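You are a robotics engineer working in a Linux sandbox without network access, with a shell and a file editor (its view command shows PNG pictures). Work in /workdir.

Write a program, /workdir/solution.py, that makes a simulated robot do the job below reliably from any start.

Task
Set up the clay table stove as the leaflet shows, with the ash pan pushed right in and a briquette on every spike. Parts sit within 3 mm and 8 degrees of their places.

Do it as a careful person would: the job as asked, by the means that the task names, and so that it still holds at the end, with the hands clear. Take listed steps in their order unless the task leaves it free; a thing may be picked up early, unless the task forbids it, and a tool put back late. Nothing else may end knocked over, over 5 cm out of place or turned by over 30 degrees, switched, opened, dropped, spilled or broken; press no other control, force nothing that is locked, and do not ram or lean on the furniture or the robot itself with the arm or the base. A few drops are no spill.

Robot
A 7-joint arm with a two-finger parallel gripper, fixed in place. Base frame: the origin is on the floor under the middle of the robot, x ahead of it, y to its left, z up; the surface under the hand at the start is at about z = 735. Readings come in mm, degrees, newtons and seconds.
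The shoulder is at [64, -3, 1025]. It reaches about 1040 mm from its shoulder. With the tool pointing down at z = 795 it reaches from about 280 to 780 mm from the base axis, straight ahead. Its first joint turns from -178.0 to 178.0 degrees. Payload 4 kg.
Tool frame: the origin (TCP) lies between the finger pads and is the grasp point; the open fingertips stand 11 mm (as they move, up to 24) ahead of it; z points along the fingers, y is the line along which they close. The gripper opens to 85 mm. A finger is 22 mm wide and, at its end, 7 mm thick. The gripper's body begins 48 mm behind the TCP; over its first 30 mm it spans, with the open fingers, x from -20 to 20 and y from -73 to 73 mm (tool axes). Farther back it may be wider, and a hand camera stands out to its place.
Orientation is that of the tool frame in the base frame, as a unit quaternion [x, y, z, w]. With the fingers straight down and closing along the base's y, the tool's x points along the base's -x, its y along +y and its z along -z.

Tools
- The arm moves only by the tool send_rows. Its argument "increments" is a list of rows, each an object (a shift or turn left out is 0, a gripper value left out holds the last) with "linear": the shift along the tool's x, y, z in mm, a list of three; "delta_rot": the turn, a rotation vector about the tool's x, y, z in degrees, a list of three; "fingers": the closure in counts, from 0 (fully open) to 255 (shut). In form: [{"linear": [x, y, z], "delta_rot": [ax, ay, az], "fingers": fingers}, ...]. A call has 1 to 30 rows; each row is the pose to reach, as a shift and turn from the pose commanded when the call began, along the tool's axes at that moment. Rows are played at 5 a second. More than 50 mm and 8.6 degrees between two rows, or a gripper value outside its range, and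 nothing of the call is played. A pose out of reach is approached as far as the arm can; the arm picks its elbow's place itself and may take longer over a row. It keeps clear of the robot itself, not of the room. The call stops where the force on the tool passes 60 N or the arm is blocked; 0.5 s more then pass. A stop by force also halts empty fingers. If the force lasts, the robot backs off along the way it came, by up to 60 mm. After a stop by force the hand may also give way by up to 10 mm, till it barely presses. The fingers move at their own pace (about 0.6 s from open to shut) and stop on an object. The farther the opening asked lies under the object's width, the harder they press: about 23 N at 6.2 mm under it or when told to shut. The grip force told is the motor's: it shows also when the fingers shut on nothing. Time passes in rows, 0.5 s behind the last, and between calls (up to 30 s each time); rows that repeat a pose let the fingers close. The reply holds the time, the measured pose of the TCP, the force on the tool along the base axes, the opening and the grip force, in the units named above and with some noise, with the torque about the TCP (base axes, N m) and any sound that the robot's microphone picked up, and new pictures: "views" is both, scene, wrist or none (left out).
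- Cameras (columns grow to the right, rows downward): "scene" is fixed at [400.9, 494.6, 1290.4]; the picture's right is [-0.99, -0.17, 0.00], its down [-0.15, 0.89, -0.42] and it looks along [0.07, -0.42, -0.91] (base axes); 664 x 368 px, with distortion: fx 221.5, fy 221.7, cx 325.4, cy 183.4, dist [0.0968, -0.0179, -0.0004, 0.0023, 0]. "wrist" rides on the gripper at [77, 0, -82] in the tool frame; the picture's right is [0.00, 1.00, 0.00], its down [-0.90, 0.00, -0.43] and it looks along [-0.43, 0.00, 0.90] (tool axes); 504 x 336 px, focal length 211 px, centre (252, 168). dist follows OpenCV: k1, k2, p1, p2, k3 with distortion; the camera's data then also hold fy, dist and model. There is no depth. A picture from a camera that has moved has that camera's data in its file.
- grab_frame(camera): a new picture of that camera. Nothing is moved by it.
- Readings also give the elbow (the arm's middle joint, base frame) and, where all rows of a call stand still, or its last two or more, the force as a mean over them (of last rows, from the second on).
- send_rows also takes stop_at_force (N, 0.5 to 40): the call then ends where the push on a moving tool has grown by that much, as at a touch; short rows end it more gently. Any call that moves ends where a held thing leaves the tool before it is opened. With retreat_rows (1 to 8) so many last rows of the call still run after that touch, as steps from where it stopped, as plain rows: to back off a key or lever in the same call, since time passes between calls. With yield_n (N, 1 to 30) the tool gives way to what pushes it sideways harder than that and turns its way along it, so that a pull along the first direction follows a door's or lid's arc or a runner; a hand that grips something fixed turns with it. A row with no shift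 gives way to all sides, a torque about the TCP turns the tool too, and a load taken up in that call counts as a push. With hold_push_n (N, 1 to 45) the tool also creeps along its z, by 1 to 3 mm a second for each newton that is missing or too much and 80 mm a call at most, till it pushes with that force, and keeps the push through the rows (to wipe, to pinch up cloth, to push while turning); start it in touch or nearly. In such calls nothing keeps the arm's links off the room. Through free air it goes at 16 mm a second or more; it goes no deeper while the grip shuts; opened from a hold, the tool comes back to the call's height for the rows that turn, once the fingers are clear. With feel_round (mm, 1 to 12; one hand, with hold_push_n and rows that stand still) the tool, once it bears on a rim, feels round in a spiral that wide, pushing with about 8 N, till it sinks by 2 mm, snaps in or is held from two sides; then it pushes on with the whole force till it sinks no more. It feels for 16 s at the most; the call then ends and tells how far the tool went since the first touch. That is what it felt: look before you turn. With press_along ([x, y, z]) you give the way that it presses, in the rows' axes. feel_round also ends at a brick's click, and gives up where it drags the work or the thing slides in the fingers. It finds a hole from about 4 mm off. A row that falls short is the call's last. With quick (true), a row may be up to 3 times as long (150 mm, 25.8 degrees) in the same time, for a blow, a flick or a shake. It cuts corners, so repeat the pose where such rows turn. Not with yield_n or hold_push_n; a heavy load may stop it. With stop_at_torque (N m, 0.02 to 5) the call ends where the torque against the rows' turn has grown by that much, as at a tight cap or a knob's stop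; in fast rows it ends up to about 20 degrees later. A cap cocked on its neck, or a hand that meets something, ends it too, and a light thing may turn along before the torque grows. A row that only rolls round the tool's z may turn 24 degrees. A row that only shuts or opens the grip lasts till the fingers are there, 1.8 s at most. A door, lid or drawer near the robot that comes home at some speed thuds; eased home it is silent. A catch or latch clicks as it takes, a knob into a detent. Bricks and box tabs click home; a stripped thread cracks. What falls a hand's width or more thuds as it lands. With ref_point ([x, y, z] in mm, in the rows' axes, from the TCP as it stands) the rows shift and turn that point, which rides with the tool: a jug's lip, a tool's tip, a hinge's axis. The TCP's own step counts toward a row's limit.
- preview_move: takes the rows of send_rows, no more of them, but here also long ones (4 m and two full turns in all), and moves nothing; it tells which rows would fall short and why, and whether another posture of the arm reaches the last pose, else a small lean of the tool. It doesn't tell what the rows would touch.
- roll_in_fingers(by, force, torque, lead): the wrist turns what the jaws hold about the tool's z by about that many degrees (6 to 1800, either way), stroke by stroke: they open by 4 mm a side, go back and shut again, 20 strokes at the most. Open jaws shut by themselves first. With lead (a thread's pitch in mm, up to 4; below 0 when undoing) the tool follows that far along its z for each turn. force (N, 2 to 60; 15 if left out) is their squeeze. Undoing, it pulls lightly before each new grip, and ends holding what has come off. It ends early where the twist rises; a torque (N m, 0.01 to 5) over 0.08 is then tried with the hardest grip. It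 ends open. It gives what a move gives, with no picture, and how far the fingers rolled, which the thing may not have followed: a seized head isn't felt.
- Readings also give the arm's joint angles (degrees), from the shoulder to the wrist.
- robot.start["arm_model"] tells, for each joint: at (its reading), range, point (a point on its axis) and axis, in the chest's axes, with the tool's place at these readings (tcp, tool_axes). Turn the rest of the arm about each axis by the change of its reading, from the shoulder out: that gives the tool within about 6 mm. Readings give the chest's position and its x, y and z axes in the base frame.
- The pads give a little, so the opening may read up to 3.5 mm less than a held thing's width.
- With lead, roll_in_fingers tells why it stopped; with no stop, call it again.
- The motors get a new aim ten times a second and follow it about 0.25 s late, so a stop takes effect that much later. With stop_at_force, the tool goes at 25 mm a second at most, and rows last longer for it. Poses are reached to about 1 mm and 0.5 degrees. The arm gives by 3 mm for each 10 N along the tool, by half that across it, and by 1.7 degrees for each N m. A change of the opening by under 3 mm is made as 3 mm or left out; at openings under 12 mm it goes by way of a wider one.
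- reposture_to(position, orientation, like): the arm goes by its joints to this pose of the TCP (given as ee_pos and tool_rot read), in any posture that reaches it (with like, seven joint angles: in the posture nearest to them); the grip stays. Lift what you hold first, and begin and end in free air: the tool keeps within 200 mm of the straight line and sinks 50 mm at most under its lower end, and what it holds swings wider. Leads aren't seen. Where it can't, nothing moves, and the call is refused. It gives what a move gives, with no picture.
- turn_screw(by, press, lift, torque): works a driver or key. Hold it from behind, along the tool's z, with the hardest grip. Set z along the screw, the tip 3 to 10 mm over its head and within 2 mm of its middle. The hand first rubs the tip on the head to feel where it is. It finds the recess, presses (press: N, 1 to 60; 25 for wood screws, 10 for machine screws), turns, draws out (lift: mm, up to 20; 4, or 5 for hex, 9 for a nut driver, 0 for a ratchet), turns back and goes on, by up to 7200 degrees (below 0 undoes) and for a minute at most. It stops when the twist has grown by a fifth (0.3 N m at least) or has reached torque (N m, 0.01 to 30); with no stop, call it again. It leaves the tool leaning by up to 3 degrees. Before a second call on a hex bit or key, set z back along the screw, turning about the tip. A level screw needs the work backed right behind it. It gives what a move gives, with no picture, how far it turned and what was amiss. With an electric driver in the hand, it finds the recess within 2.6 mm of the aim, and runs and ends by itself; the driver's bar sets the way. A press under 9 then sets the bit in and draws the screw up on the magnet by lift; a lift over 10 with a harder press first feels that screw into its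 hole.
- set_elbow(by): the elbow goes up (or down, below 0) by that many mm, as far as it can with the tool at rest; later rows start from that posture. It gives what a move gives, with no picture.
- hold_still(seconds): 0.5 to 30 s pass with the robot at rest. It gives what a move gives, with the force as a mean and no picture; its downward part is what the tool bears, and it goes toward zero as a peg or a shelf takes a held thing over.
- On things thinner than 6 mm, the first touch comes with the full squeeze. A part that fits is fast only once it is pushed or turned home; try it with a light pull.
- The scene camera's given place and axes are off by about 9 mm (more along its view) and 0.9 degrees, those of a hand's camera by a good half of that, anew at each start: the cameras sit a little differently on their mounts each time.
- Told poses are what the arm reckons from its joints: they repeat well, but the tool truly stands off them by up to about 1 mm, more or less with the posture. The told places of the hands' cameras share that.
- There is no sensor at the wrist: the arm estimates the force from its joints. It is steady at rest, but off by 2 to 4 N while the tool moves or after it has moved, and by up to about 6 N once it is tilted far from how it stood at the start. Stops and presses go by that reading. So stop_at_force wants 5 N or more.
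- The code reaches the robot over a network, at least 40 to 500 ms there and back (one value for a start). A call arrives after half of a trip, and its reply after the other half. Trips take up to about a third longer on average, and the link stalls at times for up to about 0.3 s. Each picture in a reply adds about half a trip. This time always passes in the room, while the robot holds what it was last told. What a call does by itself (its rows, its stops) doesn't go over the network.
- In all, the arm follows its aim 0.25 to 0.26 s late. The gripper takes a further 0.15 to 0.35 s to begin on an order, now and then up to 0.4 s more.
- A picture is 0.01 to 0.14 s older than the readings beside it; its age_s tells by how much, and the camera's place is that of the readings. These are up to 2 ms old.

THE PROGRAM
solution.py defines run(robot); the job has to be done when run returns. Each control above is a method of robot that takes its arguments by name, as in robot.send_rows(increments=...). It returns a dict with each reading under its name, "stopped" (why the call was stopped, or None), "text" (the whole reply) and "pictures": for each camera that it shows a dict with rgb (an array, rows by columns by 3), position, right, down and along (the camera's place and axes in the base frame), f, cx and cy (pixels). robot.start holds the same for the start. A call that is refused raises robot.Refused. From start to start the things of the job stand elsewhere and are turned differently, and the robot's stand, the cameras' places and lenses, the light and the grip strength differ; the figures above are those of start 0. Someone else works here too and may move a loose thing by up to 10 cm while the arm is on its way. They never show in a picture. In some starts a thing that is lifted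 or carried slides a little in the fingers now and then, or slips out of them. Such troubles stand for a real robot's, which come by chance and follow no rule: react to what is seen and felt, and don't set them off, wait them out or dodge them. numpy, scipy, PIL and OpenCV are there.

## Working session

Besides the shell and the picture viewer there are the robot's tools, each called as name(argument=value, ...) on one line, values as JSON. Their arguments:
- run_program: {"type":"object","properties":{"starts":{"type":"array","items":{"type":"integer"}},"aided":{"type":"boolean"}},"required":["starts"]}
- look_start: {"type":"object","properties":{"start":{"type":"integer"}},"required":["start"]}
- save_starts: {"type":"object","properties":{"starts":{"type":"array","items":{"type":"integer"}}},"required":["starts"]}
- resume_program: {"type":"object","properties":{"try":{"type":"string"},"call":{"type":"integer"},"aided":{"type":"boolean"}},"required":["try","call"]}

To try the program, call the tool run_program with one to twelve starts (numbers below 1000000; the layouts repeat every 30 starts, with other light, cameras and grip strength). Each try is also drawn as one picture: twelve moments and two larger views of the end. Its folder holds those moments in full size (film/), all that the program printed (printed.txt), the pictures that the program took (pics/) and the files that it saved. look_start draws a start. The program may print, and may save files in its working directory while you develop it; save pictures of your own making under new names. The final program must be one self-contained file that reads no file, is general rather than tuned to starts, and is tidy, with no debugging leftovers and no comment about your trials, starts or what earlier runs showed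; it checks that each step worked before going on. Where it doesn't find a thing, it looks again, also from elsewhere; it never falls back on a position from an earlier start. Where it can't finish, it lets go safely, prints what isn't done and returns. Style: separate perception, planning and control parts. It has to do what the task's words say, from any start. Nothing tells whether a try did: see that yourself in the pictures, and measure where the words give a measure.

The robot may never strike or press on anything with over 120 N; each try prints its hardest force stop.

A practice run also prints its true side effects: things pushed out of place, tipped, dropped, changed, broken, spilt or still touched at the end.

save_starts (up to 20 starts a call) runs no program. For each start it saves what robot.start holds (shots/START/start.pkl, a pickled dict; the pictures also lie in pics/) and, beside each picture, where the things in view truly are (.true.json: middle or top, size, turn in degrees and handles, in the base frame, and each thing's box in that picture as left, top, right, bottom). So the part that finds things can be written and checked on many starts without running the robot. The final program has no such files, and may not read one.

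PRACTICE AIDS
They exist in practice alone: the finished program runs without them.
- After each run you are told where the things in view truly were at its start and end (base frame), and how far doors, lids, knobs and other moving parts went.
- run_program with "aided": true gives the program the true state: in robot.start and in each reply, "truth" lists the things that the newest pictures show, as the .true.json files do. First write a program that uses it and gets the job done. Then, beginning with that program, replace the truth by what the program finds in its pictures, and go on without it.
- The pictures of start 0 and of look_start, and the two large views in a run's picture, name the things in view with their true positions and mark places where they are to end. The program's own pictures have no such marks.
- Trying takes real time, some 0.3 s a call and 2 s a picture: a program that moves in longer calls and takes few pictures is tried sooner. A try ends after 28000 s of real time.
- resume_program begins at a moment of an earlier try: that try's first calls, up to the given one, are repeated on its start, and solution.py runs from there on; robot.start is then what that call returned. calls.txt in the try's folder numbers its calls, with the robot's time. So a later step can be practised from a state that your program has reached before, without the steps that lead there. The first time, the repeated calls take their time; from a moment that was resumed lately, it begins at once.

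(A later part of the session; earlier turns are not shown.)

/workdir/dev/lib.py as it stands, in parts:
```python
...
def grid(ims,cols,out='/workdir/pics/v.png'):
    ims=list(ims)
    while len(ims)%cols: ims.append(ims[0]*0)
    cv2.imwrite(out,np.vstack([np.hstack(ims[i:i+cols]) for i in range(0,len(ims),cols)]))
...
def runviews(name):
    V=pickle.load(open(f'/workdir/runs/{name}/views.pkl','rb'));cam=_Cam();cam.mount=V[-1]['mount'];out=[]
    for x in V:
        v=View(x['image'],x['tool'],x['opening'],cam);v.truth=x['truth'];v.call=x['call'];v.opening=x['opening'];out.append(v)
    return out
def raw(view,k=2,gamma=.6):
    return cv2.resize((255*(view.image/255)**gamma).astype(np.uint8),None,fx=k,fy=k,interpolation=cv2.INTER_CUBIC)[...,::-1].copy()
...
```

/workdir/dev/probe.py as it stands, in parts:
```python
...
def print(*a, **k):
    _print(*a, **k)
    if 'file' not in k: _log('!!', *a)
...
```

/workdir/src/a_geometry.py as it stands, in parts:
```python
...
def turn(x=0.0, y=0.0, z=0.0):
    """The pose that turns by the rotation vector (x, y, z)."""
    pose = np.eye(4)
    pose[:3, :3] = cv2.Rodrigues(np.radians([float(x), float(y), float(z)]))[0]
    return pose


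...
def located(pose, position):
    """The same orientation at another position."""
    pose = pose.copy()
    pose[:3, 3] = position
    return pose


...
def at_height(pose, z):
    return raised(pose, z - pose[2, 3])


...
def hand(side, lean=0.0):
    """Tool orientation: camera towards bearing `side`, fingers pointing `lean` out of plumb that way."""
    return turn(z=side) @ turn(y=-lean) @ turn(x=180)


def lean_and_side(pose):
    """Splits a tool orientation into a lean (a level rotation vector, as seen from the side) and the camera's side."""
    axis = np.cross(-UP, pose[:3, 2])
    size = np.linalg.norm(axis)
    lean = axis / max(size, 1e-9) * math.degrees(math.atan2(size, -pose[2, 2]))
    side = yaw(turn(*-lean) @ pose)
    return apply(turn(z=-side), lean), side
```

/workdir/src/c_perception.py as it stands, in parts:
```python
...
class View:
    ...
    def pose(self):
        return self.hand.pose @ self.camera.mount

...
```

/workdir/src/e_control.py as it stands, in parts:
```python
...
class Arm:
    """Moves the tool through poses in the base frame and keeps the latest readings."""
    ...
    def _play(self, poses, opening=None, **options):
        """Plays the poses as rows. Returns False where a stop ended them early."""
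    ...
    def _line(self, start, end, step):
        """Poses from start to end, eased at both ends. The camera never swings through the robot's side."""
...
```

```bash
cd /workdir; sed -n '150,235p' runs/042_start191/log.txt | cut -c1-210
```

```text
[ 661.2 c320]    drift [-0.   0.1  0.1]
[ 661.2 c320] seated v67 pan rest [672.4 145.3 857.1] tilt 0.1 yaw -0.0 sup 0.74/55 moved [ 0.6  0.1 -0. ]  ERR [ 0.4  0.3 -0.9] tt 0
[ 661.2 c320]    errors pan rest 3 [0.6 0. ]
[ 661.2 c320]    errors pan rest 3 [0.6 0. ]
[ 673.8 c326] straightened [1.5, 25.8, -0.3, 68.9, -0.2, 73.4, 0.5]
[ 689.6 c332]    drift [0. 0. 0.]
[ 689.6 c332] seated v72 ash pan [632.3 245.6 771.5] tilt 0.2 yaw 0.3 sup 0.00/15 moved [-0.2  1.   0. ]  ERR [-0.7  1.6 -0.5] tt 0
[ 689.6 c332]    drift [0. 0. 0.]
[ 689.6 c332] seated v72 grate [673.  245.5 821.5] tilt 0.4 yaw 0.7 sup 0.68/799 moved [ 0.  -0.2  0.2]  ERR [ 0.   0.5 -0.5] tt 0
[ 689.6 c332]    drift [0. 0. 0.]
[ 689.6 c332] seated v72 briquette [726.9 245.3 821.5] tilt 0.2 yaw -0.0 sup 0.75/329 moved [-0.3 -0.   0.4]  ERR [-0.1  0.3 -0.5] tt 0
[ 689.6 c332]    drift [0. 0. 0.]
[ 689.6 c332] seated v72 briquette [700.  292.2 821.6] tilt 0.1 yaw 0.0 sup 0.76/334 moved [-0.1 -0.3  0.4]  ERR [-0.   0.2 -0.4] tt 0
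[ 689.6 c332]    drift [0. 0. 0.]
[ 689.6 c332] seated v72 briquette [699.3 199.4 821.3] tilt 0.2 yaw -0.2 sup 0.73/300 moved [-0.2  0.1  0.2]  ERR [ 0.3  0.4 -0.7] tt 0
[ 689.6 c332]    drift [0. 0. 0.]
[ 689.6 c332] seated v72 briquette [646.2 292.7 821.8] tilt 0.4 yaw 0.4 sup 0.72/316 moved [0.2 0.  0.3]  ERR [ 0.2 -0.3 -0.2] tt 0
[ 689.6 c332]    drift [0. 0. 0.]
[ 689.6 c332] seated v72 briquette [646.4 199.4 821.7] tilt 0.3 yaw -0.9 sup 0.73/335 moved [0.1 0.1 0.1]  ERR [-0.6  0.4 -0.3] tt 0
[ 689.6 c332]    drift [0. 0. 0.]
[ 689.6 c332] seated v72 briquette [619.1 245.6 821.8] tilt 0.3 yaw 0.2 sup 0.73/342 moved [0.1 0.2 0.2]  ERR [ 0.1  0.6 -0.2] tt 0
[ 689.6 c332]    drift [0. 0. 0.]
[ 689.6 c332] seated v72 pan rest [758.4 293.4 857. ] tilt 0.1 yaw -0.0 sup 0.72/280 moved [ 0.   0.6 -0.1]  ERR [ 0.4  0.4 -1. ] tt 0
[ 689.6 c332]    drift [0. 0. 0.]
[ 689.6 c332] seated v72 pan rest [586.6 293.  857.6] tilt 0.3 yaw 0.0 sup 0.68/227 moved [ 0.5 -0.  -0.1]  ERR [-0.4 -0.  -0.4] tt 0
[ 689.6 c332]    drift [0. 0. 0.]
[ 689.6 c332] seated v72 pan rest [672.3 145.4 857.2] tilt 0.3 yaw 0.0 sup 0.67/268 moved [-0.   0.1  0.1]  ERR [ 0.3  0.4 -0.8] tt 0
[ 689.6 c332] plan ('grill pan', array([637.6, 549.2, 772.7]), 0.8, (array([-14.8,  -0.1,   0. ]), 134.8825771894688), 44.99606477861448, 17)
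[ 702.4 c335] follow v73 True grill pan [638.3 548.7 773. ] tilt 0.2 yaw -0.4 sup 0.74/322  ERR [ 0.3 -0.3 -2. ] tt 0
[ 721.3 c344] in hand v74 grill pan sup 0.17/142 slide [ 0.5  0.9 -9.3] [-4.7  0.  -0.2] w 4.1  ERR [-18.8 -24.   -2.6] tt 61
[ 727.4 c346]   reply stopped in row 7: the force on the tool changed by as much as was asked; the commanded pose now lies on the row's line, as far along as the tool got [592.0, 326.2, 940.8] [0.4, 1.5, -1.6] 
[ 730.5 c347] in hand v75 grill pan sup 0.22/140 slide [-1.1  0.9 -8.9] [-4.3 -0.   0.3] w 4.1  ERR [-20.2 -24.1  -2.2] tt 57
[ 730.5 c347]    drift [0. 0. 0.]
[ 736.0 c349]   reply stopped in row 3: the force on the tool changed by as much as was asked; the commanded pose now lies on the row's line, as far along as the tool got [586.4, 331.2, 941.3] [3.0, -0.1, -1.0]
[ 739.5 c351] in hand v76 grill pan sup 0.25/155 slide [-0.   0.2 -4.8] [-1.9 -0.   0. ] w 4.1  ERR [-19.7 -23.6  -4.1] tt 57
[ 739.5 c351]    drift [0. 0. 0.]
[ 744.8 c353]   reply stopped in row 6: the force on the tool changed by as much as was asked; the commanded pose now lies on the row's line, as far along as the tool got [585.6, 331.3, 943.5] [3.0, 0.2, -2.2] 
[ 749.1 c355] in hand v77 grill pan sup 0.27/144 slide [ 0.2  0.8 -8.4] [-3.4  0.  -0.1] w 4.1  ERR [-20.5 -23.   -0.3] tt 56
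[ 749.1 c355]    drift [0. 0. 0.]
[ 754.4 c357]   reply stopped in row 7: the force on the tool changed by as much as was asked; the commanded pose now lies on the row's line, as far along as the tool got [586.6, 331.8, 944.5] [4.1, -1.0, -1.9]
[ 758.7 c359] in hand v78 grill pan sup 0.24/167 slide [-0.9  0.1  0.2] [-0.3  0.   0.3] w 4.1  ERR [-19.7 -24.7  -8. ] tt 56
[ 758.7 c359]    drift [0. 0. 0.]
[ 758.7 c359] !! grill pan: the grill pan could not be lined up
[ 768.8 c361] in hand v79 grill pan sup 0.23/177 slide [ 0.8 -0.7  4.2] [ 2.4 -0.  -0.1] w 4.1  ERR [ 24.1 -18.  -12.9] tt 56
[ 772.6 c363]   reply stopped in row 22: the force on the tool changed by as much as was asked; the commanded pose now lies on the row's line, as far along as the tool got [551.2, 463.8, 846.5] [-0.3, 0.9, 0.2]
[ 778.6 c364]   reply stopped in row 3: the force on the tool changed by as much as was asked; the commanded pose now lies on the row's line, as far along as the tool got [550.2, 463.2, 844.3] [0.1, 0.7, 0.5] 4
[ 779.8 c364] let go grill pan [637.5 549.5 846.8] [0.1, 0.7, 0.5] [36.6, 50.1, -13.0, 70.6, 13.7, 44.8, 82.7]
[ 817.3 c380] straightened [28.4, 25.7, -0.2, 69.0, 0.1, 73.3, 0.3]
[ 843.8 c390] found (v89) stove [683.4 245.8 799.9] tilt 0.0 yaw -6.8 sup 0.63/1094 
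      grill pan [543.2 607.  773. ] tilt 0.3 yaw 33.4 sup 0.87/634
[ 871.0 c400]    drift [0. 0. 0.]
[ 871.0 c400] seated v94 ash pan [643.8 251.  771.2] tilt 0.2 yaw -7.0 sup 0.00/12 moved [-0.7  0.2  0. ]  ERR [-1.2  1.  -0.8] tt 0
[ 871.0 c400]    drift [0. 0. 0.]
[ 871.0 c400] seated v94 grate [684.6 242.8 821.4] tilt 0.4 yaw -6.4 sup 0.65/781 moved [-0.3 -4.4  0.4]  ERR [-0.4 -0.2 -0.6] tt 0
[ 871.0 c400]    errors grate [3.3 0.6]
[ 871.0 c400]    drift [0. 0. 0.]
[ 871.0 c400] seated v94 briquette [738.1 236.4 821.3] tilt 0.2 yaw -6.7 sup 0.77/331 moved [-0.6 -3.9  0.5]  ERR [ 0.1  0.4 -0.7] tt 0
[ 871.0 c400]    errors briquette 1 [3.2 0.3]
[ 871.0 c400]    drift [0. 0. 0.]
[ 871.0 c400] seated v94 briquette [716.9 286.3 821.4] tilt 0.1 yaw -7.0 sup 0.74/334 moved [-0.4 -4.1  0.6]  ERR [-0.1  0.3 -0.6] tt 0
[ 871.0 c400]    errors briquette 2 [3.  0.2]
[ 871.0 c400]    drift [0. 0. 0.]
[ 871.0 c400] seated v94 briquette [705.3 194.  821.1] tilt 0.4 yaw -7.1 sup 0.70/309 moved [-0.3 -3.9  0.3]  ERR [ 0.3  0.  -0.9] tt 0
[ 871.0 c400]    errors briquette 3 [2.2 0.5]
[ 871.0 c400]    drift [0. 0. 0.]
[ 871.0 c400] seated v94 briquette [663.7 292.9 821.5] tilt 0.1 yaw -6.6 sup 0.72/312 moved [ 0.  -4.1  0.4]  ERR [-0.3 -0.1 -0.5] tt 0
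[ 871.0 c400]    errors briquette 4 [3.  0.2]
[ 871.0 c400]    drift [0. 0. 0.]
[ 871.0 c400] seated v94 briquette [652.7 200.5 821.5] tilt 0.3 yaw -7.8 sup 0.73/342 moved [-0.2 -3.7  0.3]  ERR [-0.3  0.5 -0.5] tt 0
[ 871.0 c400]    errors briquette 5 [2.7 1. ]
[ 871.0 c400]    drift [0. 0. 0.]
[ 871.0 c400] seated v94 briquette [627.9 249.2 821.6] tilt 0.5 yaw -7.1 sup 0.72/341 moved [-3.3 -4.   0.4]  ERR [-0.1  0.2 -0.4] tt 0
[ 871.0 c400]    errors briquette 6 [3.6 0.6]
[ 871.0 c400]    drift [0. 0. 0.]
[ 871.0 c400] seated v94 pan rest [774.2 284.8 857.2] tilt 0.1 yaw -6.8 sup 0.73/280 moved [-0.9  1.   0.3]  ERR [ 0.2 -0.2 -0.8] tt 0
[ 871.0 c400]    drift [0. 0. 0.]
[ 871.0 c400] seated v94 pan rest [603.4 305.2 857.3] tilt 0.3 yaw -6.8 sup 0.64/230 moved [-0.8  0.7  0.1]  ERR [-0.6  0.2 -0.7] tt 0
[ 871.0 c400]    drift [0. 0. 0.]
[ 871.0 c400] seated v94 pan rest [672.1 147.4 857.1] tilt 0.2 yaw -6.8 sup 0.67/253 moved [-0.2 -0.1  0.2]  ERR [ 0.1  0.4 -0.9] tt 0
[ 871.0 c400] plan ('briquette', array([738.1, 236.4, 821.3]), np.float64(10.7), (array([ -0.1, -12.2,   0. ]), -6.693856700148319), -7.374858649040708e-16, 45.7)
[ 879.2 c402] follow v95 True briquette [738.2 236.2 821.4] tilt 0.2 yaw -7.0 sup 0.62/61  ERR [ 0.2  0.2 -0.6] tt 0
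[ 893.8 c411] in hand v96 briquette sup 0.88/44 slide [-0.6  0.1  0.6] [-0.  -0.6 -0.1] w 34.4  ERR [-0.6 -0.  -1.7] tt 0
[ 893.8 c411]    drift [0.5 0.6 0. ]
[ 901.6 c414] in hand v97 briquette sup 0.90/44 slide [-0.   0.   0.1] [ 0.  -0.  -0.1] w 34.4  ERR [-0.5  0.1 -1.4] tt 0
[ 901.6 c414]    drift [0. 0. 0.]
[ 908.8 c419] let go briquette [630.5 -65.4 769.7] [1.5, -0.9, -0.7] [-8.0, 43.7, -0.8, 93.4, -1.8, 30.4, 9.3]
```

View /workdir/runs/042_start191/film.png

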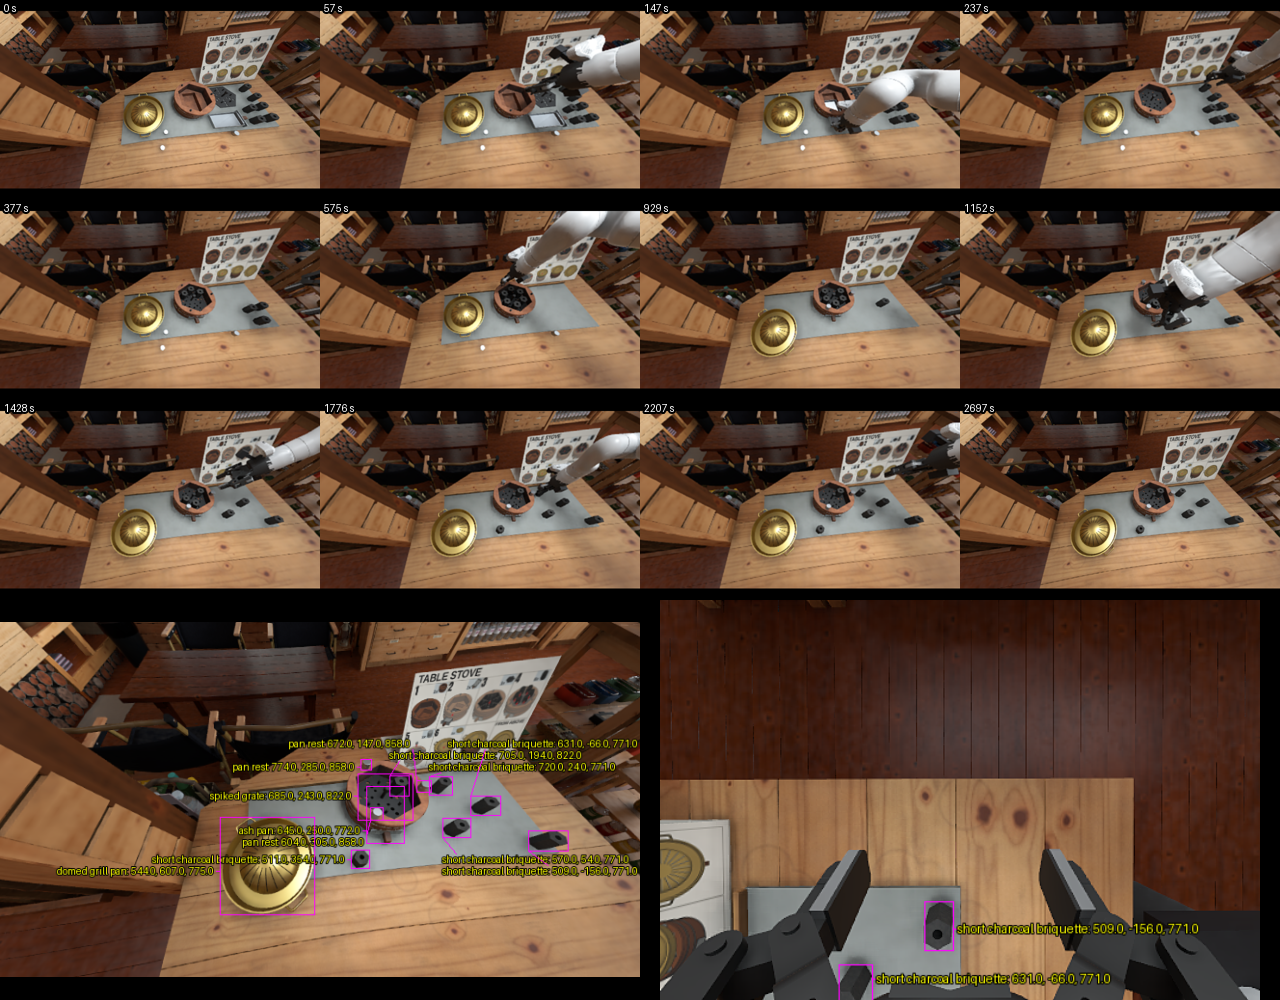

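```bash
cd /workdir; cat dev/lib.py | head -70; sed -n '333,366p' runs/042_start191/calls.txt | tr '\n' ';'; grep -c . runs/042_start191/calls.txt; ls runs/042_start191/pics | head -5
```

```text
import pickle,glob,time,sys
exec(open('/workdir/src/a_geometry.py').read()+open('/workdir/src/b_models.py').read()+open('/workdir/src/c_perception.py').read())
np.set_printoptions(precision=2,suppress=True,linewidth=200)
def toolpose(r):
    p=shift(*r['ee_pos']);p[:3,:3]=Rotation.from_quat(r['tool_rot']).as_matrix();return p
def load(s):
    sh=pickle.load(open(f'/workdir/runs/015_start{s}/shots.pkl','rb'))
    cam=Camera(sh[0]['pic'],toolpose(sh[0]['reading']))
    for x in sh: x['view']=View(x['pic'],toolpose(x['reading']),x['reading']['opening'],cam)
    truth={}
    for x in sh:
        for t in x['truth']: truth[(t['name'],tuple(t['centre']))]=t
    return sh,cam,list(truth.values())
def draw(view,things,k=2,gamma=.8,hand=False):
    im=cv2.resize((255*(view.image/255)**gamma).astype(np.uint8),None,fx=k,fy=k,interpolation=cv2.INTER_CUBIC)[...,::-1].copy()
    P=lambda u:tuple(np.round(((u+.5)*k-.5)*16).astype(int))
    for t in things:
        m=view.match(t,[o for o in things if o is not t],1.5)
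        if m is None: continue
        for u,o,d in zip(view.project(m.points),m.offsets,m.distinct):
            v=d*np.exp(-(o/.8)**2)
            cv2.circle(im,P(u),18,(0,int(255*v),int(255*(1-v))),-1,cv2.LINE_AA,4)
    if hand:
        for s in view.hand.shape.solids:
            h=cv2.convexHull(((view.project(apply(view.hand.pose,s)).clip(-4000,4000)+.5)*k).astype(np.int32));cv2.polylines(im,[h],True,(255,255,0),1)
    return im
def grid(ims,cols,out='/workdir/pics/v.png'):
    ims=list(ims)
    while len(ims)%cols: ims.append(ims[0]*0)
    cv2.imwrite(out,np.vstack([np.hstack(ims[i:i+cols]) for i in range(0,len(ims),cols)]))
CAL0=None
def single(f,cal=True):
    d=pickle.load(open(f'/workdir/runs/{f}.pkl','rb'));tool=toolpose(d['state'])
    cam=Camera(d['pictures']['wrist'],tool)
    if cal:
        m=shift(77,0,-82);m[:3,:3]=Rotation.from_matrix(np.array([[0,1,0],[-.9026,0,-.4305],[-.4305,0,.9026]]).T).as_matrix()
        cam.mount=m@shift(4.34,.97,-4.63)@turn(.04,.52,-.16)
    return View(d['pictures']['wrist'],tool,d['state']['opening'],cam),d.get('truth') or pickle.load(open('/workdir/runs/007_start0/ash_pre.pkl','rb'))['truth']
SH={'ash pan':(ASH_PAN,90),'spiked grate':(GRATE,90),'short charcoal briquette':(BRIQUETTE,30),'pan rest':(REST,0),'domed grill pan':(GRILL_PAN,0),'clay table stove':(STOVE,90)}
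def from_truth(truth):
    out=[]
    for t in truth:
        if t['name'] in SH:
            S,o=SH[t['name']];p=shift(*t['centre'])@turn(z=t['yaw']+o)@shift(*-S.centre)
            if S is STOVE: p=shift(*t['centre'][:2],745)
            out.append(Thing(S,p));out[-1].t=t
    return out
def support(t,v,o): return rated(t,v,o).support
class _Cam: pass
def runviews(name):
    V=pickle.load(open(f'/workdir/runs/{name}/views.pkl','rb'));cam=_Cam();cam.mount=V[-1]['mount'];out=[]
    for x in V:
        v=View(x['image'],x['tool'],x['opening'],cam);v.truth=x['truth'];v.call=x['call'];v.opening=x['opening'];out.append(v)
    return out
def raw(view,k=2,gamma=.6):
    return cv2.resize((255*(view.image/255)**gamma).astype(np.uint8),None,fx=k,fy=k,interpolation=cv2.INTER_CUBIC)[...,::-1].copy()
import json
def picviews(run):
    fs=sorted(glob.glob(f'/workdir/runs/{run}/pics/*_wrist.json'));P=[]
    for f in fs:
        j=json.load(open(f));j['rgb']=cv2.imread(f[:-5]+'.png')[...,::-1].copy();P.append(j)
    s=run.split('start')[1]
    def told(j):
        p=shift(*j['position']);p[:3,:3]=Rotation.from_matrix(np.array([j['right'],j['down'],j['along']]).T).as_matrix();return p
    m=shift(77,0,-82);m[:3,:3]=Rotation.from_matrix(np.array([[0,1,0],[-.9026,0,-.4305],[-.4305,0,.9026]]).T).as_matrix()
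    cam=_Cam();cam.mount=m
    return [View(j,told(j)@inverse(m),85,cam) for j in P[1:]],cam
333 698.4 s send_rows;334 701.6 s send_rows;335 702.4 s send_rows;336 703.5 s send_rows;337 704.5 s send_rows;338 705.5 s send_rows;339 707.9 s send_rows;340 710.6 s send_rows;341 712.4 s send_rows;342 714.9 s send_rows;343 720.4 s send_rows;344 721.3 s send_rows;345 727.4 s send_rows;346 729.7 s send_rows;347 730.5 s send_rows;348 736.0 s send_rows;349 737.2 s send_rows;350 738.6 s send_rows;351 739.5 s send_rows;352 744.8 s send_rows;353 746.9 s send_rows;354 748.3 s send_rows;355 749.1 s send_rows;356 754.4 s send_rows;357 756.5 s send_rows;358 757.9 s send_rows;359 758.7 s send_rows;360 768.0 s send_rows;361 768.8 s send_rows;362 772.6 s send_rows;363 778.6 s send_rows;364 779.8 s send_rows;365 782.2 s send_rows;366 785.0 s send_rows;954
000_scene.json
000_scene.png
000_wrist.json
000_wrist.png
004_wrist.json
```

```bash
cd /workdir; cat > dev/t1.py <<'E'
from lib import *
V=runviews('042_start191')
for i in (73,74,75,79):
    v=V[i]; print(i,v.call,v.hand.pose[:3,3],lean_and_side(v.hand.pose),v.opening,[ (t['centre'],t['tilt'],t['yaw']) for t in v.truth if 'grill' in t['name']])
grid([raw(V[i],1.3,.8) for i in (73,74,75,79)],2)
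E
dev/py t1.py; grep -h "in hand.*grill pan" runs/042_*/log.txt | awk '{print $NF}' | sort -n | uniq -c; for r in runs/042_*; do echo $r $(grep "in hand.*grill pan" $r/log.txt | head -1 | cut -c1-200); done
```

```text
73 335 [544.9 456.3 843.7] (array([-14.78,  -0.09,   0.  ]), 134.5736535384158) 17.6 [([638.0, 549.0, 775.0], 0, 0.0)]
74 344 [586.2 330.6 962.2] (array([-14.63,  -0.17,   0.  ]), 44.95518559933008) 4.1 [([691.0, 269.0, 974.0], 61, -47.0)]
75 347 [591.2 327.2 940.3] (array([-17.38,   0.  ,   0.  ]), 44.31282142431445) 4.1 [([695.0, 264.0, 957.0], 57, -51.0)]
79 361 [551.  462.  962.5] (array([-14.59,  -0.25,   0.  ]), 134.5736535384158) 4.1 [([614.0, 567.0, 971.0], 56, 38.0)]
      9 0
      7 1
     10 2
      1 27
      1 31
      1 39
      1 40
      3 56
      2 57
      1 61
runs/042_start102 [ 672.8 c345] in hand v76 grill pan sup 0.45/162 slide [ 1.1 -2.8 9.3] [ 4.3 -0. -0.5] w 6.8 ERR [-0.4 0.4 0.6] tt 39
runs/042_start160 [ 610.9 c313] in hand v64 grill pan sup 0.58/136 slide [ 0.8 -0.9 3. ] [ 1.7 -0. -0.1] w 6.0 ERR [ 0.4 -0.3 -0.8] tt 2
runs/042_start163 [ 698.3 c344] in hand v74 grill pan sup 0.54/134 slide [ 0.5 -1.8 4.1] [ 2.2 -0. -0.1] w 6.0 ERR [ 0.6 0.4 -1.7] tt 2
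runs/042_start181
runs/042_start182 [1204.1 c555] in hand v144 grill pan sup 0.65/119 slide [ 1.5 -1.3 3.4] [ 2. -0. -0.4] w 6.1 ERR [-0.1 0.1 -2.5] tt 2
runs/042_start191 [ 721.3 c344] in hand v74 grill pan sup 0.17/142 slide [ 0.5 0.9 -9.3] [-4.7 0. -0.2] w 4.1 ERR [-18.8 -24. -2.6] tt 61
runs/042_start195 [ 700.2 c351] in hand v71 grill pan sup 0.69/135 slide [ 0.4 -0.9 3.9] [ 1.7 -0. -0.1] w 6.0 ERR [-1.2 0.5 -1.1] tt 31
runs/042_start197 [ 655.2 c323] in hand v64 grill pan sup 0.57/150 slide [ 0.5 -1.5 3.6] [ 2.2 -0. -0.3] w 5.9 ERR [-0.2 -0.1 -1.6] tt 2
runs/042_start198 [ 692.7 c351] in hand v74 grill pan sup 0.59/161 slide [ 0.6 -1.2 3.4] [ 1.5 -0. -0.3] w 6.1 ERR [-0.6 0.1 -0.8] tt 2
runs/042_start199 [ 701.8 c321] in hand v64 grill pan sup 0.66/163 slide [-0.8 -1.6 5.8] [ 2.4 -0. 0.2] w 6.3 ERR [ 0.2 -0.6 -0.1] tt 27
runs/042_start203 [ 741.7 c339] in hand v71 grill pan sup 0.63/130 slide [ 0.1 -1.8 3.7] [ 1.7 -0. -0.1] w 5.9 ERR [-0.2 -1.5 -0.8] tt 2
runs/042_start204 [1160.9 c489] in hand v121 grill pan sup 0.68/140 slide [ 0.3 -1.3 4.2] [ 1.9 -0. -0.4] w 5.9 ERR [-0.9 0.6 -1.1] tt 40
```

View /workdir/pics/v.png

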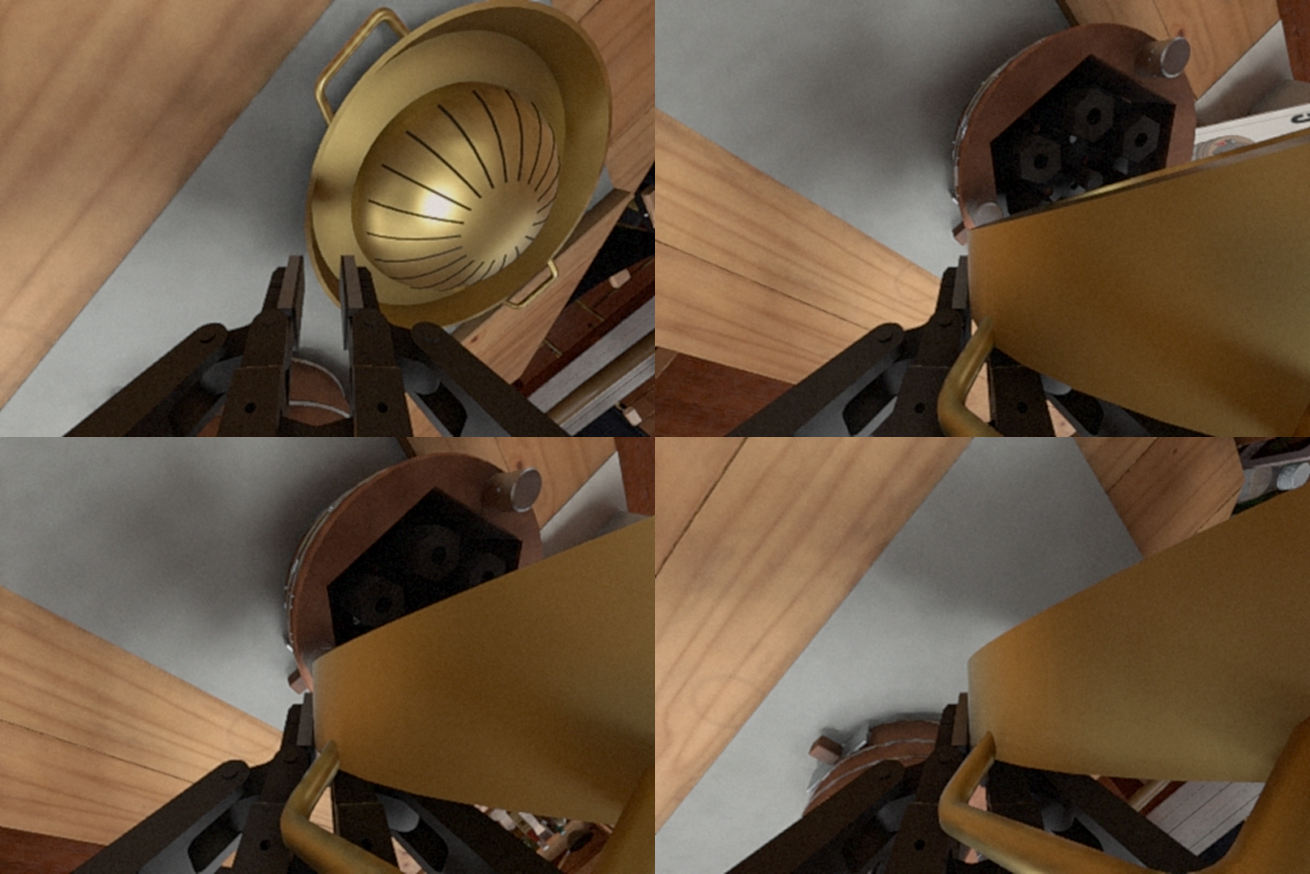

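```bash
cd /workdir; cat > solution.py <<'E'
def run(robot):
    s = robot.start
    print(s["t"], s["ee_pos"], s["opening"], s["finger_force"], s["contact_force"], s["wrist_torque"])
    for k in range(2):
        r = robot.send_rows(increments=[{"linear": [0, 0, 0]}] * 3, views="both")
        print(r["t"], r["ee_pos"], r["opening"], r["finger_force"], r["contact_force"], r["wrist_torque"], [t for t in r["truth"] if "grill" in t["name"]])
E
```

```text
(no output)
```

resume_program(try="042_start191", call=342, aided=true)

```text
start 191: the program ran to its end; ended at 718 s after 2 calls; force stops 0; side effects: mk pan is still touched; picture: runs/043_start191/film.png
truly, at the start (base frame, mm): ash pan middle [540.0, 61.0, 760.0], turned 0.0 degrees; spiked grate middle [702.0, 9.0, 776.0], turned -60.0 degrees; short charcoal briquette middle [525.0, -146.0, 771.0], turned -90.0 degrees; short charcoal briquette middle [595.0, -146.0, 771.0], turned -79.0 degrees; short charcoal briquette middle [659.0, -155.0, 771.0], turned 29.0 degrees; short charcoal briquette middle [735.0, -146.0, 771.0], turned -57.0 degrees; short charcoal briquette middle [520.0, -76.0, 771.0], turned -46.0 degrees; short charcoal briquette middle [588.0, -81.0, 771.0], turned -35.0 degrees; pan rest middle [508.0, 434.0, 758.0], turned -90.0 degrees; pan rest middle [437.0, 464.0, 748.0], turned -59.0 degrees; pan rest middle [466.0, 58.0, 748.0], turned 1.0 degrees; domed grill pan middle [638.0, 549.0, 775.0], turned 0.0 degrees
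truly, at the end (base frame, mm): pan rest middle [758.0, 293.0, 858.0], turned -90.0 degrees; domed grill pan middle [638.0, 550.0, 839.0], turned 0.0 degrees; clay table stove middle [672.0, 244.0, 801.0], turned -90.0 degrees; stove kit board middle [640.0, 244.0, 748.0], turned -90.0 degrees
714.9 [550.7, 462.8, 841.4] 6.0 27.4 [0.1, 1.6, -6.0] [-0.59, 0.42, 0.23]
716.9 [551.8, 463.3, 841.4] 6.0 27.2 [-0.8, 0.5, -5.5] [-0.41, 0.41, 0.22] [{'name': 'domed grill pan', 'centre': [639.0, 550.0, 840.0], 'size': [290.0, 252.0, 60.0], 'yaw': 0.0, 'tilt': 3, 'foot_top_z': [801.0, 878.0]}]
718.2 [551.7, 463.2, 841.3] 6.0 27.3 [-0.7, 0.5, -5.4] [-0.42, 0.42, 0.22] [{'name': 'domed grill pan', 'centre': [638.0, 550.0, 839.0], 'size': [290.0, 252.0, 60.0], 'yaw': 0.0, 'tilt': 3, 'foot_top_z': [801.0, 878.0]}]
```

```bash
cd /workdir; cat > dev/swing.py <<'E'


def run(robot):
    arm = Arm(robot)
    a = arm.aim
    up = at_height(a, 962.2)
    end = located(turn(z=44.96) @ turn(-14.63, -0.17, 0) @ hand(0), (586.2, 330.6, 962.2))
    poses = arm._line(a, up, 45.0) + arm._line(up, end, 45.0)
    print(len(poses))
    for k in range(0, len(poses), 4):
        arm._play(poses[k:k + 4], views="both")
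        r = arm.reading
        print(k, r["t"], r["ee_pos"], r["opening"], r["finger_force"], r["contact_force"], r["wrist_torque"], [(t["centre"], t["yaw"], t["tilt"]) for t in r["truth"] if "grill" in t["name"]])
E
./build.sh dev/swing.py; cat build.sh
```

```text
1857 solution.py
#!/bin/sh
cd /workdir; cat src/a_*.py src/b_*.py src/c_*.py src/d_*.py src/e_*.py $1 > solution.py; python -m py_compile solution.py && wc -l solution.py
```

resume_program(try="042_start191", call=342, aided=true)

```text
start 191: the program crashed; ended at 715 s after 0 calls; force stops 0; side effects: mk pan is still touched; picture: runs/044_start191/film.png
truly, at the start (base frame, mm): ash pan middle [540.0, 61.0, 760.0], turned 0.0 degrees; spiked grate middle [702.0, 9.0, 776.0], turned -60.0 degrees; short charcoal briquette middle [525.0, -146.0, 771.0], turned -90.0 degrees; short charcoal briquette middle [595.0, -146.0, 771.0], turned -79.0 degrees; short charcoal briquette middle [659.0, -155.0, 771.0], turned 29.0 degrees; short charcoal briquette middle [735.0, -146.0, 771.0], turned -57.0 degrees; short charcoal briquette middle [520.0, -76.0, 771.0], turned -46.0 degrees; short charcoal briquette middle [588.0, -81.0, 771.0], turned -35.0 degrees; pan rest middle [508.0, 434.0, 758.0], turned -90.0 degrees; pan rest middle [437.0, 464.0, 748.0], turned -59.0 degrees; pan rest middle [466.0, 58.0, 748.0], turned 1.0 degrees; domed grill pan middle [638.0, 549.0, 775.0], turned 0.0 degrees
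truly, at the end (base frame, mm): pan rest middle [758.0, 293.0, 858.0], turned -90.0 degrees; domed grill pan middle [638.0, 549.0, 840.0], turned 0.0 degrees; clay table stove middle [672.0, 244.0, 801.0], turned -90.0 degrees; stove kit board middle [640.0, 244.0, 748.0], turned -90.0 degrees
Traceback (most recent call last):
  File "solution.py", line 1848, in run
    arm = Arm(robot)
  File "solution.py", line 1309, in __init__
    self.camera = Camera(robot.start["pictures"]["wrist"], self.pose)
                         ~~~~~~~~~~~~~~~~~~~~~~~^^^^^^^^^
KeyError: 'wrist'
```

```bash
cd /workdir; cat dev/preset.py; sed -i 's/^    arm = Arm(robot)$/    robot.start["pictures"] = robot.grab_frame(camera="wrist")["pictures"]\n    print(list(robot.start))\n    arm = Arm(robot)/' dev/swing.py; ./build.sh dev/swing.py
```

```text
# ---- practice only: resume with the first parts taken as placed, and the earlier calibration ----
_init = Scene.__init__
def _preset(s, stove):
    _init(s, stove)
    for seat in list(seats(s))[:10]: s.placed[seat.name] = Thing(seat.shape, seat.pose)
Scene.__init__ = _preset
def _bench(j):
    j.arm.camera.mount = np.array([[-0.008546394095912355, -0.8986350482428658, -0.4386137357829773, 73.1481371738788], [0.9999086161370793, -0.003085282599651407, -0.013162082134339942, -3.1222314461945304], [0.01047466098678986, -0.4386861419065143, 0.8985792955417955, -86.12183088988607], [0.0, 0.0, 0.0, 1.0]])
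    j.scene = Scene(Thing(STOVE, shift(622.2, 193.8, 744.5))); j.planner = Planner(j.scene, j.arm.reach)
Job.find_bench = _bench
1859 solution.py
```

resume_program(try="042_start191", call=342, aided=true)

```text
start 191: the program ran to its end; ended at 726 s after 7 calls; force stops 0; side effects: mk pan is still touched; picture: runs/045_start191/film.png
truly, at the start (base frame, mm): ash pan middle [540.0, 61.0, 760.0], turned 0.0 degrees; spiked grate middle [702.0, 9.0, 776.0], turned -60.0 degrees; short charcoal briquette middle [525.0, -146.0, 771.0], turned -90.0 degrees; short charcoal briquette middle [595.0, -146.0, 771.0], turned -79.0 degrees; short charcoal briquette middle [659.0, -155.0, 771.0], turned 29.0 degrees; short charcoal briquette middle [735.0, -146.0, 771.0], turned -57.0 degrees; short charcoal briquette middle [520.0, -76.0, 771.0], turned -46.0 degrees; short charcoal briquette middle [588.0, -81.0, 771.0], turned -35.0 degrees; pan rest middle [508.0, 434.0, 758.0], turned -90.0 degrees; pan rest middle [437.0, 464.0, 748.0], turned -59.0 degrees; pan rest middle [466.0, 58.0, 748.0], turned 1.0 degrees; domed grill pan middle [638.0, 549.0, 775.0], turned 0.0 degrees
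truly, at the end (base frame, mm): ash pan middle [633.0, 244.0, 772.0], turned -90.0 degrees; spiked grate middle [673.0, 245.0, 822.0], turned -29.0 degrees; short charcoal briquette middle [646.0, 293.0, 822.0], turned -150.0 degrees; short charcoal briquette middle [700.0, 292.0, 822.0], turned 30.0 degrees; short charcoal briquette middle [619.0, 245.0, 822.0], turned -30.0 degrees; pan rest middle [587.0, 293.0, 858.0], turned -89.0 degrees; domed grill pan middle [676.0, 245.0, 956.0], turned -89.0 degrees; clay table stove middle [672.0, 244.0, 801.0], turned -90.0 degrees; stove kit board middle [640.0, 244.0, 748.0], turned -90.0 degrees
['stopped', 'text', 't', 'ee_pos', 'tool_rot', 'contact_force', 'wrist_torque', 'opening', 'finger_force', 'joint angles', 'elbow', "joints allow a turn about the tool's z of", 'chest position', 'chest axes', 'truth', 'pictures', 'arm_model']
23
0 717.3 [551.1, 462.5, 950.8] 6.0 27.5 [0.1, 2.1, -5.4] [-0.6, 0.35, 0.37] [([638.0, 549.0, 949.0], 0.0, 3)]
4 718.8 [553.3, 453.3, 962.0] 6.0 26.9 [0.9, -0.1, -4.6] [-0.4, 0.53, 0.27] [([648.0, 531.0, 961.0], -6.0, 2)]
8 720.3 [563.4, 419.9, 962.6] 6.0 27.3 [-0.2, 1.5, -4.0] [-0.34, 0.54, 0.17] [([681.0, 454.0, 961.0], -29.0, 2)]
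12 722.0 [575.5, 375.0, 963.0] 6.0 27.5 [1.3, -0.2, -4.8] [0.27, 0.63, 0.24] [([694.0, 344.0, 961.0], -59.0, 3)]
16 723.9 [585.1, 340.2, 962.0] 6.0 27.7 [1.6, 0.5, -4.4] [0.36, 0.59, 0.34] [([682.0, 263.0, 957.0], -83.0, 2)]
20 725.4 [588.2, 331.6, 962.6] 6.0 27.1 [0.5, 1.0, -4.7] [0.31, 0.33, 0.19] [([676.0, 245.0, 956.0], -89.0, 3)]
```

```bash
cd /workdir; sed -i 's/range(0, len(poses), 4)/range(0, len(poses), 30)/; s/poses\[k:k + 4\]/poses[k:k + 30] + poses[-1:]/' dev/swing.py; ./build.sh dev/swing.py
```

```text
1859 solution.py
```

resume_program(try="042_start191", call=342, aided=true)

```text
start 191: the program ran to its end; ended at 721 s after 2 calls; force stops 0; side effects: mk pan is still touched; picture: runs/046_start191/film.png
truly, at the start (base frame, mm): ash pan middle [540.0, 61.0, 760.0], turned 0.0 degrees; spiked grate middle [702.0, 9.0, 776.0], turned -60.0 degrees; short charcoal briquette middle [525.0, -146.0, 771.0], turned -90.0 degrees; short charcoal briquette middle [595.0, -146.0, 771.0], turned -79.0 degrees; short charcoal briquette middle [659.0, -155.0, 771.0], turned 29.0 degrees; short charcoal briquette middle [735.0, -146.0, 771.0], turned -57.0 degrees; short charcoal briquette middle [520.0, -76.0, 771.0], turned -46.0 degrees; short charcoal briquette middle [588.0, -81.0, 771.0], turned -35.0 degrees; pan rest middle [508.0, 434.0, 758.0], turned -90.0 degrees; pan rest middle [437.0, 464.0, 748.0], turned -59.0 degrees; pan rest middle [466.0, 58.0, 748.0], turned 1.0 degrees; domed grill pan middle [638.0, 549.0, 775.0], turned 0.0 degrees
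truly, at the end (base frame, mm): ash pan middle [633.0, 244.0, 772.0], turned -90.0 degrees; spiked grate middle [673.0, 245.0, 822.0], turned -29.0 degrees; short charcoal briquette middle [646.0, 293.0, 822.0], turned -150.0 degrees; short charcoal briquette middle [700.0, 292.0, 822.0], turned 30.0 degrees; short charcoal briquette middle [619.0, 245.0, 822.0], turned -30.0 degrees; pan rest middle [587.0, 293.0, 858.0], turned -89.0 degrees; domed grill pan middle [675.0, 245.0, 959.0], turned -89.0 degrees; clay table stove middle [672.0, 244.0, 801.0], turned -90.0 degrees; stove kit board middle [640.0, 244.0, 748.0], turned -90.0 degrees
['stopped', 'text', 't', 'ee_pos', 'tool_rot', 'contact_force', 'wrist_torque', 'opening', 'finger_force', 'joint angles', 'elbow', "joints allow a turn about the tool's z of", 'chest position', 'chest axes', 'truth', 'pictures', 'arm_model']
23
0 720.5 [586.7, 330.9, 961.7] 6.0 27.7 [-0.3, 1.4, -3.2] [0.36, 0.42, 0.25] [([675.0, 245.0, 960.0], -89.0, 3)]
```

```bash
cd /workdir; for r in runs/0[23]*_start* runs/042*; do [ -f $r/log.txt ] || continue; x=$(grep "in hand.*grill pan" $r/log.txt | awk '{for(i=1;i<=NF;i++){if($i=="sup")s=$(i+1); if($i=="w")w=$(i+1)}; printf "%s|w%s|t%s ", substr(s,1,4), w, $NF}'); [ -n "$x" ] && echo "$(basename $r) $x $(grep -c '!! grill pan' $r/log.txt)"; done | cut -c1-170 | tail -100
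```

```text
020_start36 0.58|w5.9|t2 0.58|w5.9|t3 0.59|w5.9|t2 0.58|w5.9|t2 0.64|w5.9|t1 0.61|w5.9|t1 0.64|w5.9|t1 0.59|w5.9|t2 0.58|w5.9|t2 0.64|w5.9|t1  0
020_start37 0.53|w4.0|t1 0.66|w4.0|t2 0.52|w4.0|t2 0.61|w4.0|t2  1
020_start38 0.70|w7.2|t5 0.72|w6.8|t3  0
020_start50 0.73|w6.0|t2 0.65|w6.0|t2 0.73|w6.0|t1 0.65|w6.0|t2 0.70|w6.0|t1 0.73|w6.0|t2  0
020_start55 0.67|w6.0|t2 0.64|w6.0|t2  0
021_start31 0.50|w6.7|t5 0.54|w6.7|t1  0
021_start32 0.68|w6.1|t1 0.69|w6.1|t0  0
021_start34 0.62|w6.0|t2 0.64|w6.0|t0  0
021_start37 0.68|w6.0|t2 0.67|w6.0|t0  0
021_start39 0.54|w4.0|t1 0.57|w4.0|t0 0.66|w5.9|t2 0.68|w5.9|t1  0
021_start40 0.65|w5.9|t2 0.64|w5.9|t0  0
022_start42 0.49|w7.1|t5 0.57|w8.0|t2 0.54|w9.2|t4  1
022_start44 0.65|w6.1|t2 0.66|w6.1|t0  1
023_start62 0.59|w5.9|t2 0.61|w5.9|t0  1
023_start69 0.46|w4.0|t2 0.52|w4.0|t2 0.62|w6.0|t2 0.62|w6.0|t1  1
024_start43 0.46|w4.1|t2 0.49|w4.1|t0 0.56|w5.9|t1 0.53|w5.9|t1  1
024_start46 0.31|w7.6|t8 0.51|w6.8|t5 0.48|w8.4|t8 0.57|w7.6|t5 0.52|w8.0|t0 0.59|w7.6|t5 0.49|w7.6|t0 0.54|w7.6|t5 0.51|w8.0|t0 0.48|w8.0|t9 0.44|w9.9|t9 0.56|w7.2|t5 0.
024_start47 0.52|w4.0|t2 0.59|w4.0|t0 0.62|w5.9|t2 0.64|w5.9|t1  1
035_start102 0.50|w6.1|t37 0.53|w6.8|t2 0.51|w7.6|t2  0
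035_start46 0.59|w6.1|t33 0.56|w6.8|t2 0.57|w7.2|t1  0
036_start102 0.51|w6.1|t42 0.47|w6.5|t2 0.48|w7.2|t2  0
036_start104 0.54|w5.9|t3 0.62|w5.9|t1 0.64|w5.9|t0  0
036_start110 0.60|w5.9|t20 0.58|w5.9|t0 0.59|w5.9|t0  0
036_start121 0.61|w6.1|t3 0.62|w6.1|t0 0.61|w6.1|t0  0
036_start122 0.68|w6.0|t2 0.68|w6.0|t0 0.69|w6.0|t0  0
036_start123 0.56|w6.0|t2 0.55|w6.0|t1 0.56|w6.0|t1  1
037_start124 0.62|w6.0|t2 0.61|w6.0|t0 0.62|w6.0|t0  0
037_start125 0.59|w6.0|t2 0.62|w6.0|t0 0.62|w6.0|t0  1
037_start126 0.70|w6.1|t2 0.70|w6.1|t1 0.69|w6.1|t1  0
037_start127 0.66|w6.1|t2 0.67|w6.1|t0 0.68|w6.1|t0  0
037_start128 0.60|w10.9|t24 0.61|w11.2|t2 0.60|w12.0|t2  0
037_start141 0.61|w6.8|t32 0.56|w7.6|t2 0.52|w7.9|t2  0
037_start142 0.52|w5.9|t2 0.57|w5.9|t3 0.55|w5.9|t0 0.55|w5.9|t0  0
037_start145 0.64|w9.7|t31 0.59|w9.9|t2 0.61|w10.8|t2  1
037_start146 0.61|w6.0|t2 0.64|w6.0|t0 0.59|w6.0|t0  0
037_start147 0.53|w5.9|t2 0.57|w5.9|t0 0.57|w5.9|t0  0
037_start148 0.61|w6.0|t3 0.62|w6.0|t1 0.61|w6.0|t1  0
037_start149 0.60|w6.1|t2 0.63|w6.1|t2 0.65|w6.1|t2  0
038_start157 0.65|w6.0|t2 0.67|w6.0|t0 0.66|w6.0|t0  1
038_start160 0.58|w6.0|t2 0.58|w6.0|t0 0.59|w6.0|t0  1
038_start170 0.56|w6.0|t27 0.60|w6.4|t2 0.63|w6.8|t2  1
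042_start102 0.45|w6.8|t39 0.45|w6.1|t1 0.43|w6.1|t1  0
042_start160 0.58|w6.0|t2 0.57|w6.0|t0 0.57|w6.0|t0  0
042_start163 0.54|w6.0|t2 0.56|w6.0|t1 0.55|w6.0|t1  0
042_start182 0.65|w6.1|t2 0.64|w6.1|t1 0.65|w6.1|t1  1
042_start191 0.17|w4.1|t61 0.22|w4.1|t57 0.25|w4.1|t57 0.27|w4.1|t56 0.24|w4.1|t56 0.23|w4.1|t56  1
042_start195 0.69|w6.0|t31 0.63|w6.4|t1 0.65|w6.4|t0  0
042_start197 0.57|w5.9|t2 0.57|w5.9|t0 0.55|w5.9|t0  0
042_start198 0.59|w6.1|t2 0.60|w6.1|t0 0.62|w6.1|t0  0
042_start199 0.66|w6.3|t27 0.67|w6.7|t2 0.59|w7.6|t2  0
042_start203 0.63|w5.9|t2 0.63|w5.9|t0 0.63|w5.9|t0  0
042_start204 0.68|w5.9|t40 0.66|w6.7|t2 0.68|w7.8|t2  0
```

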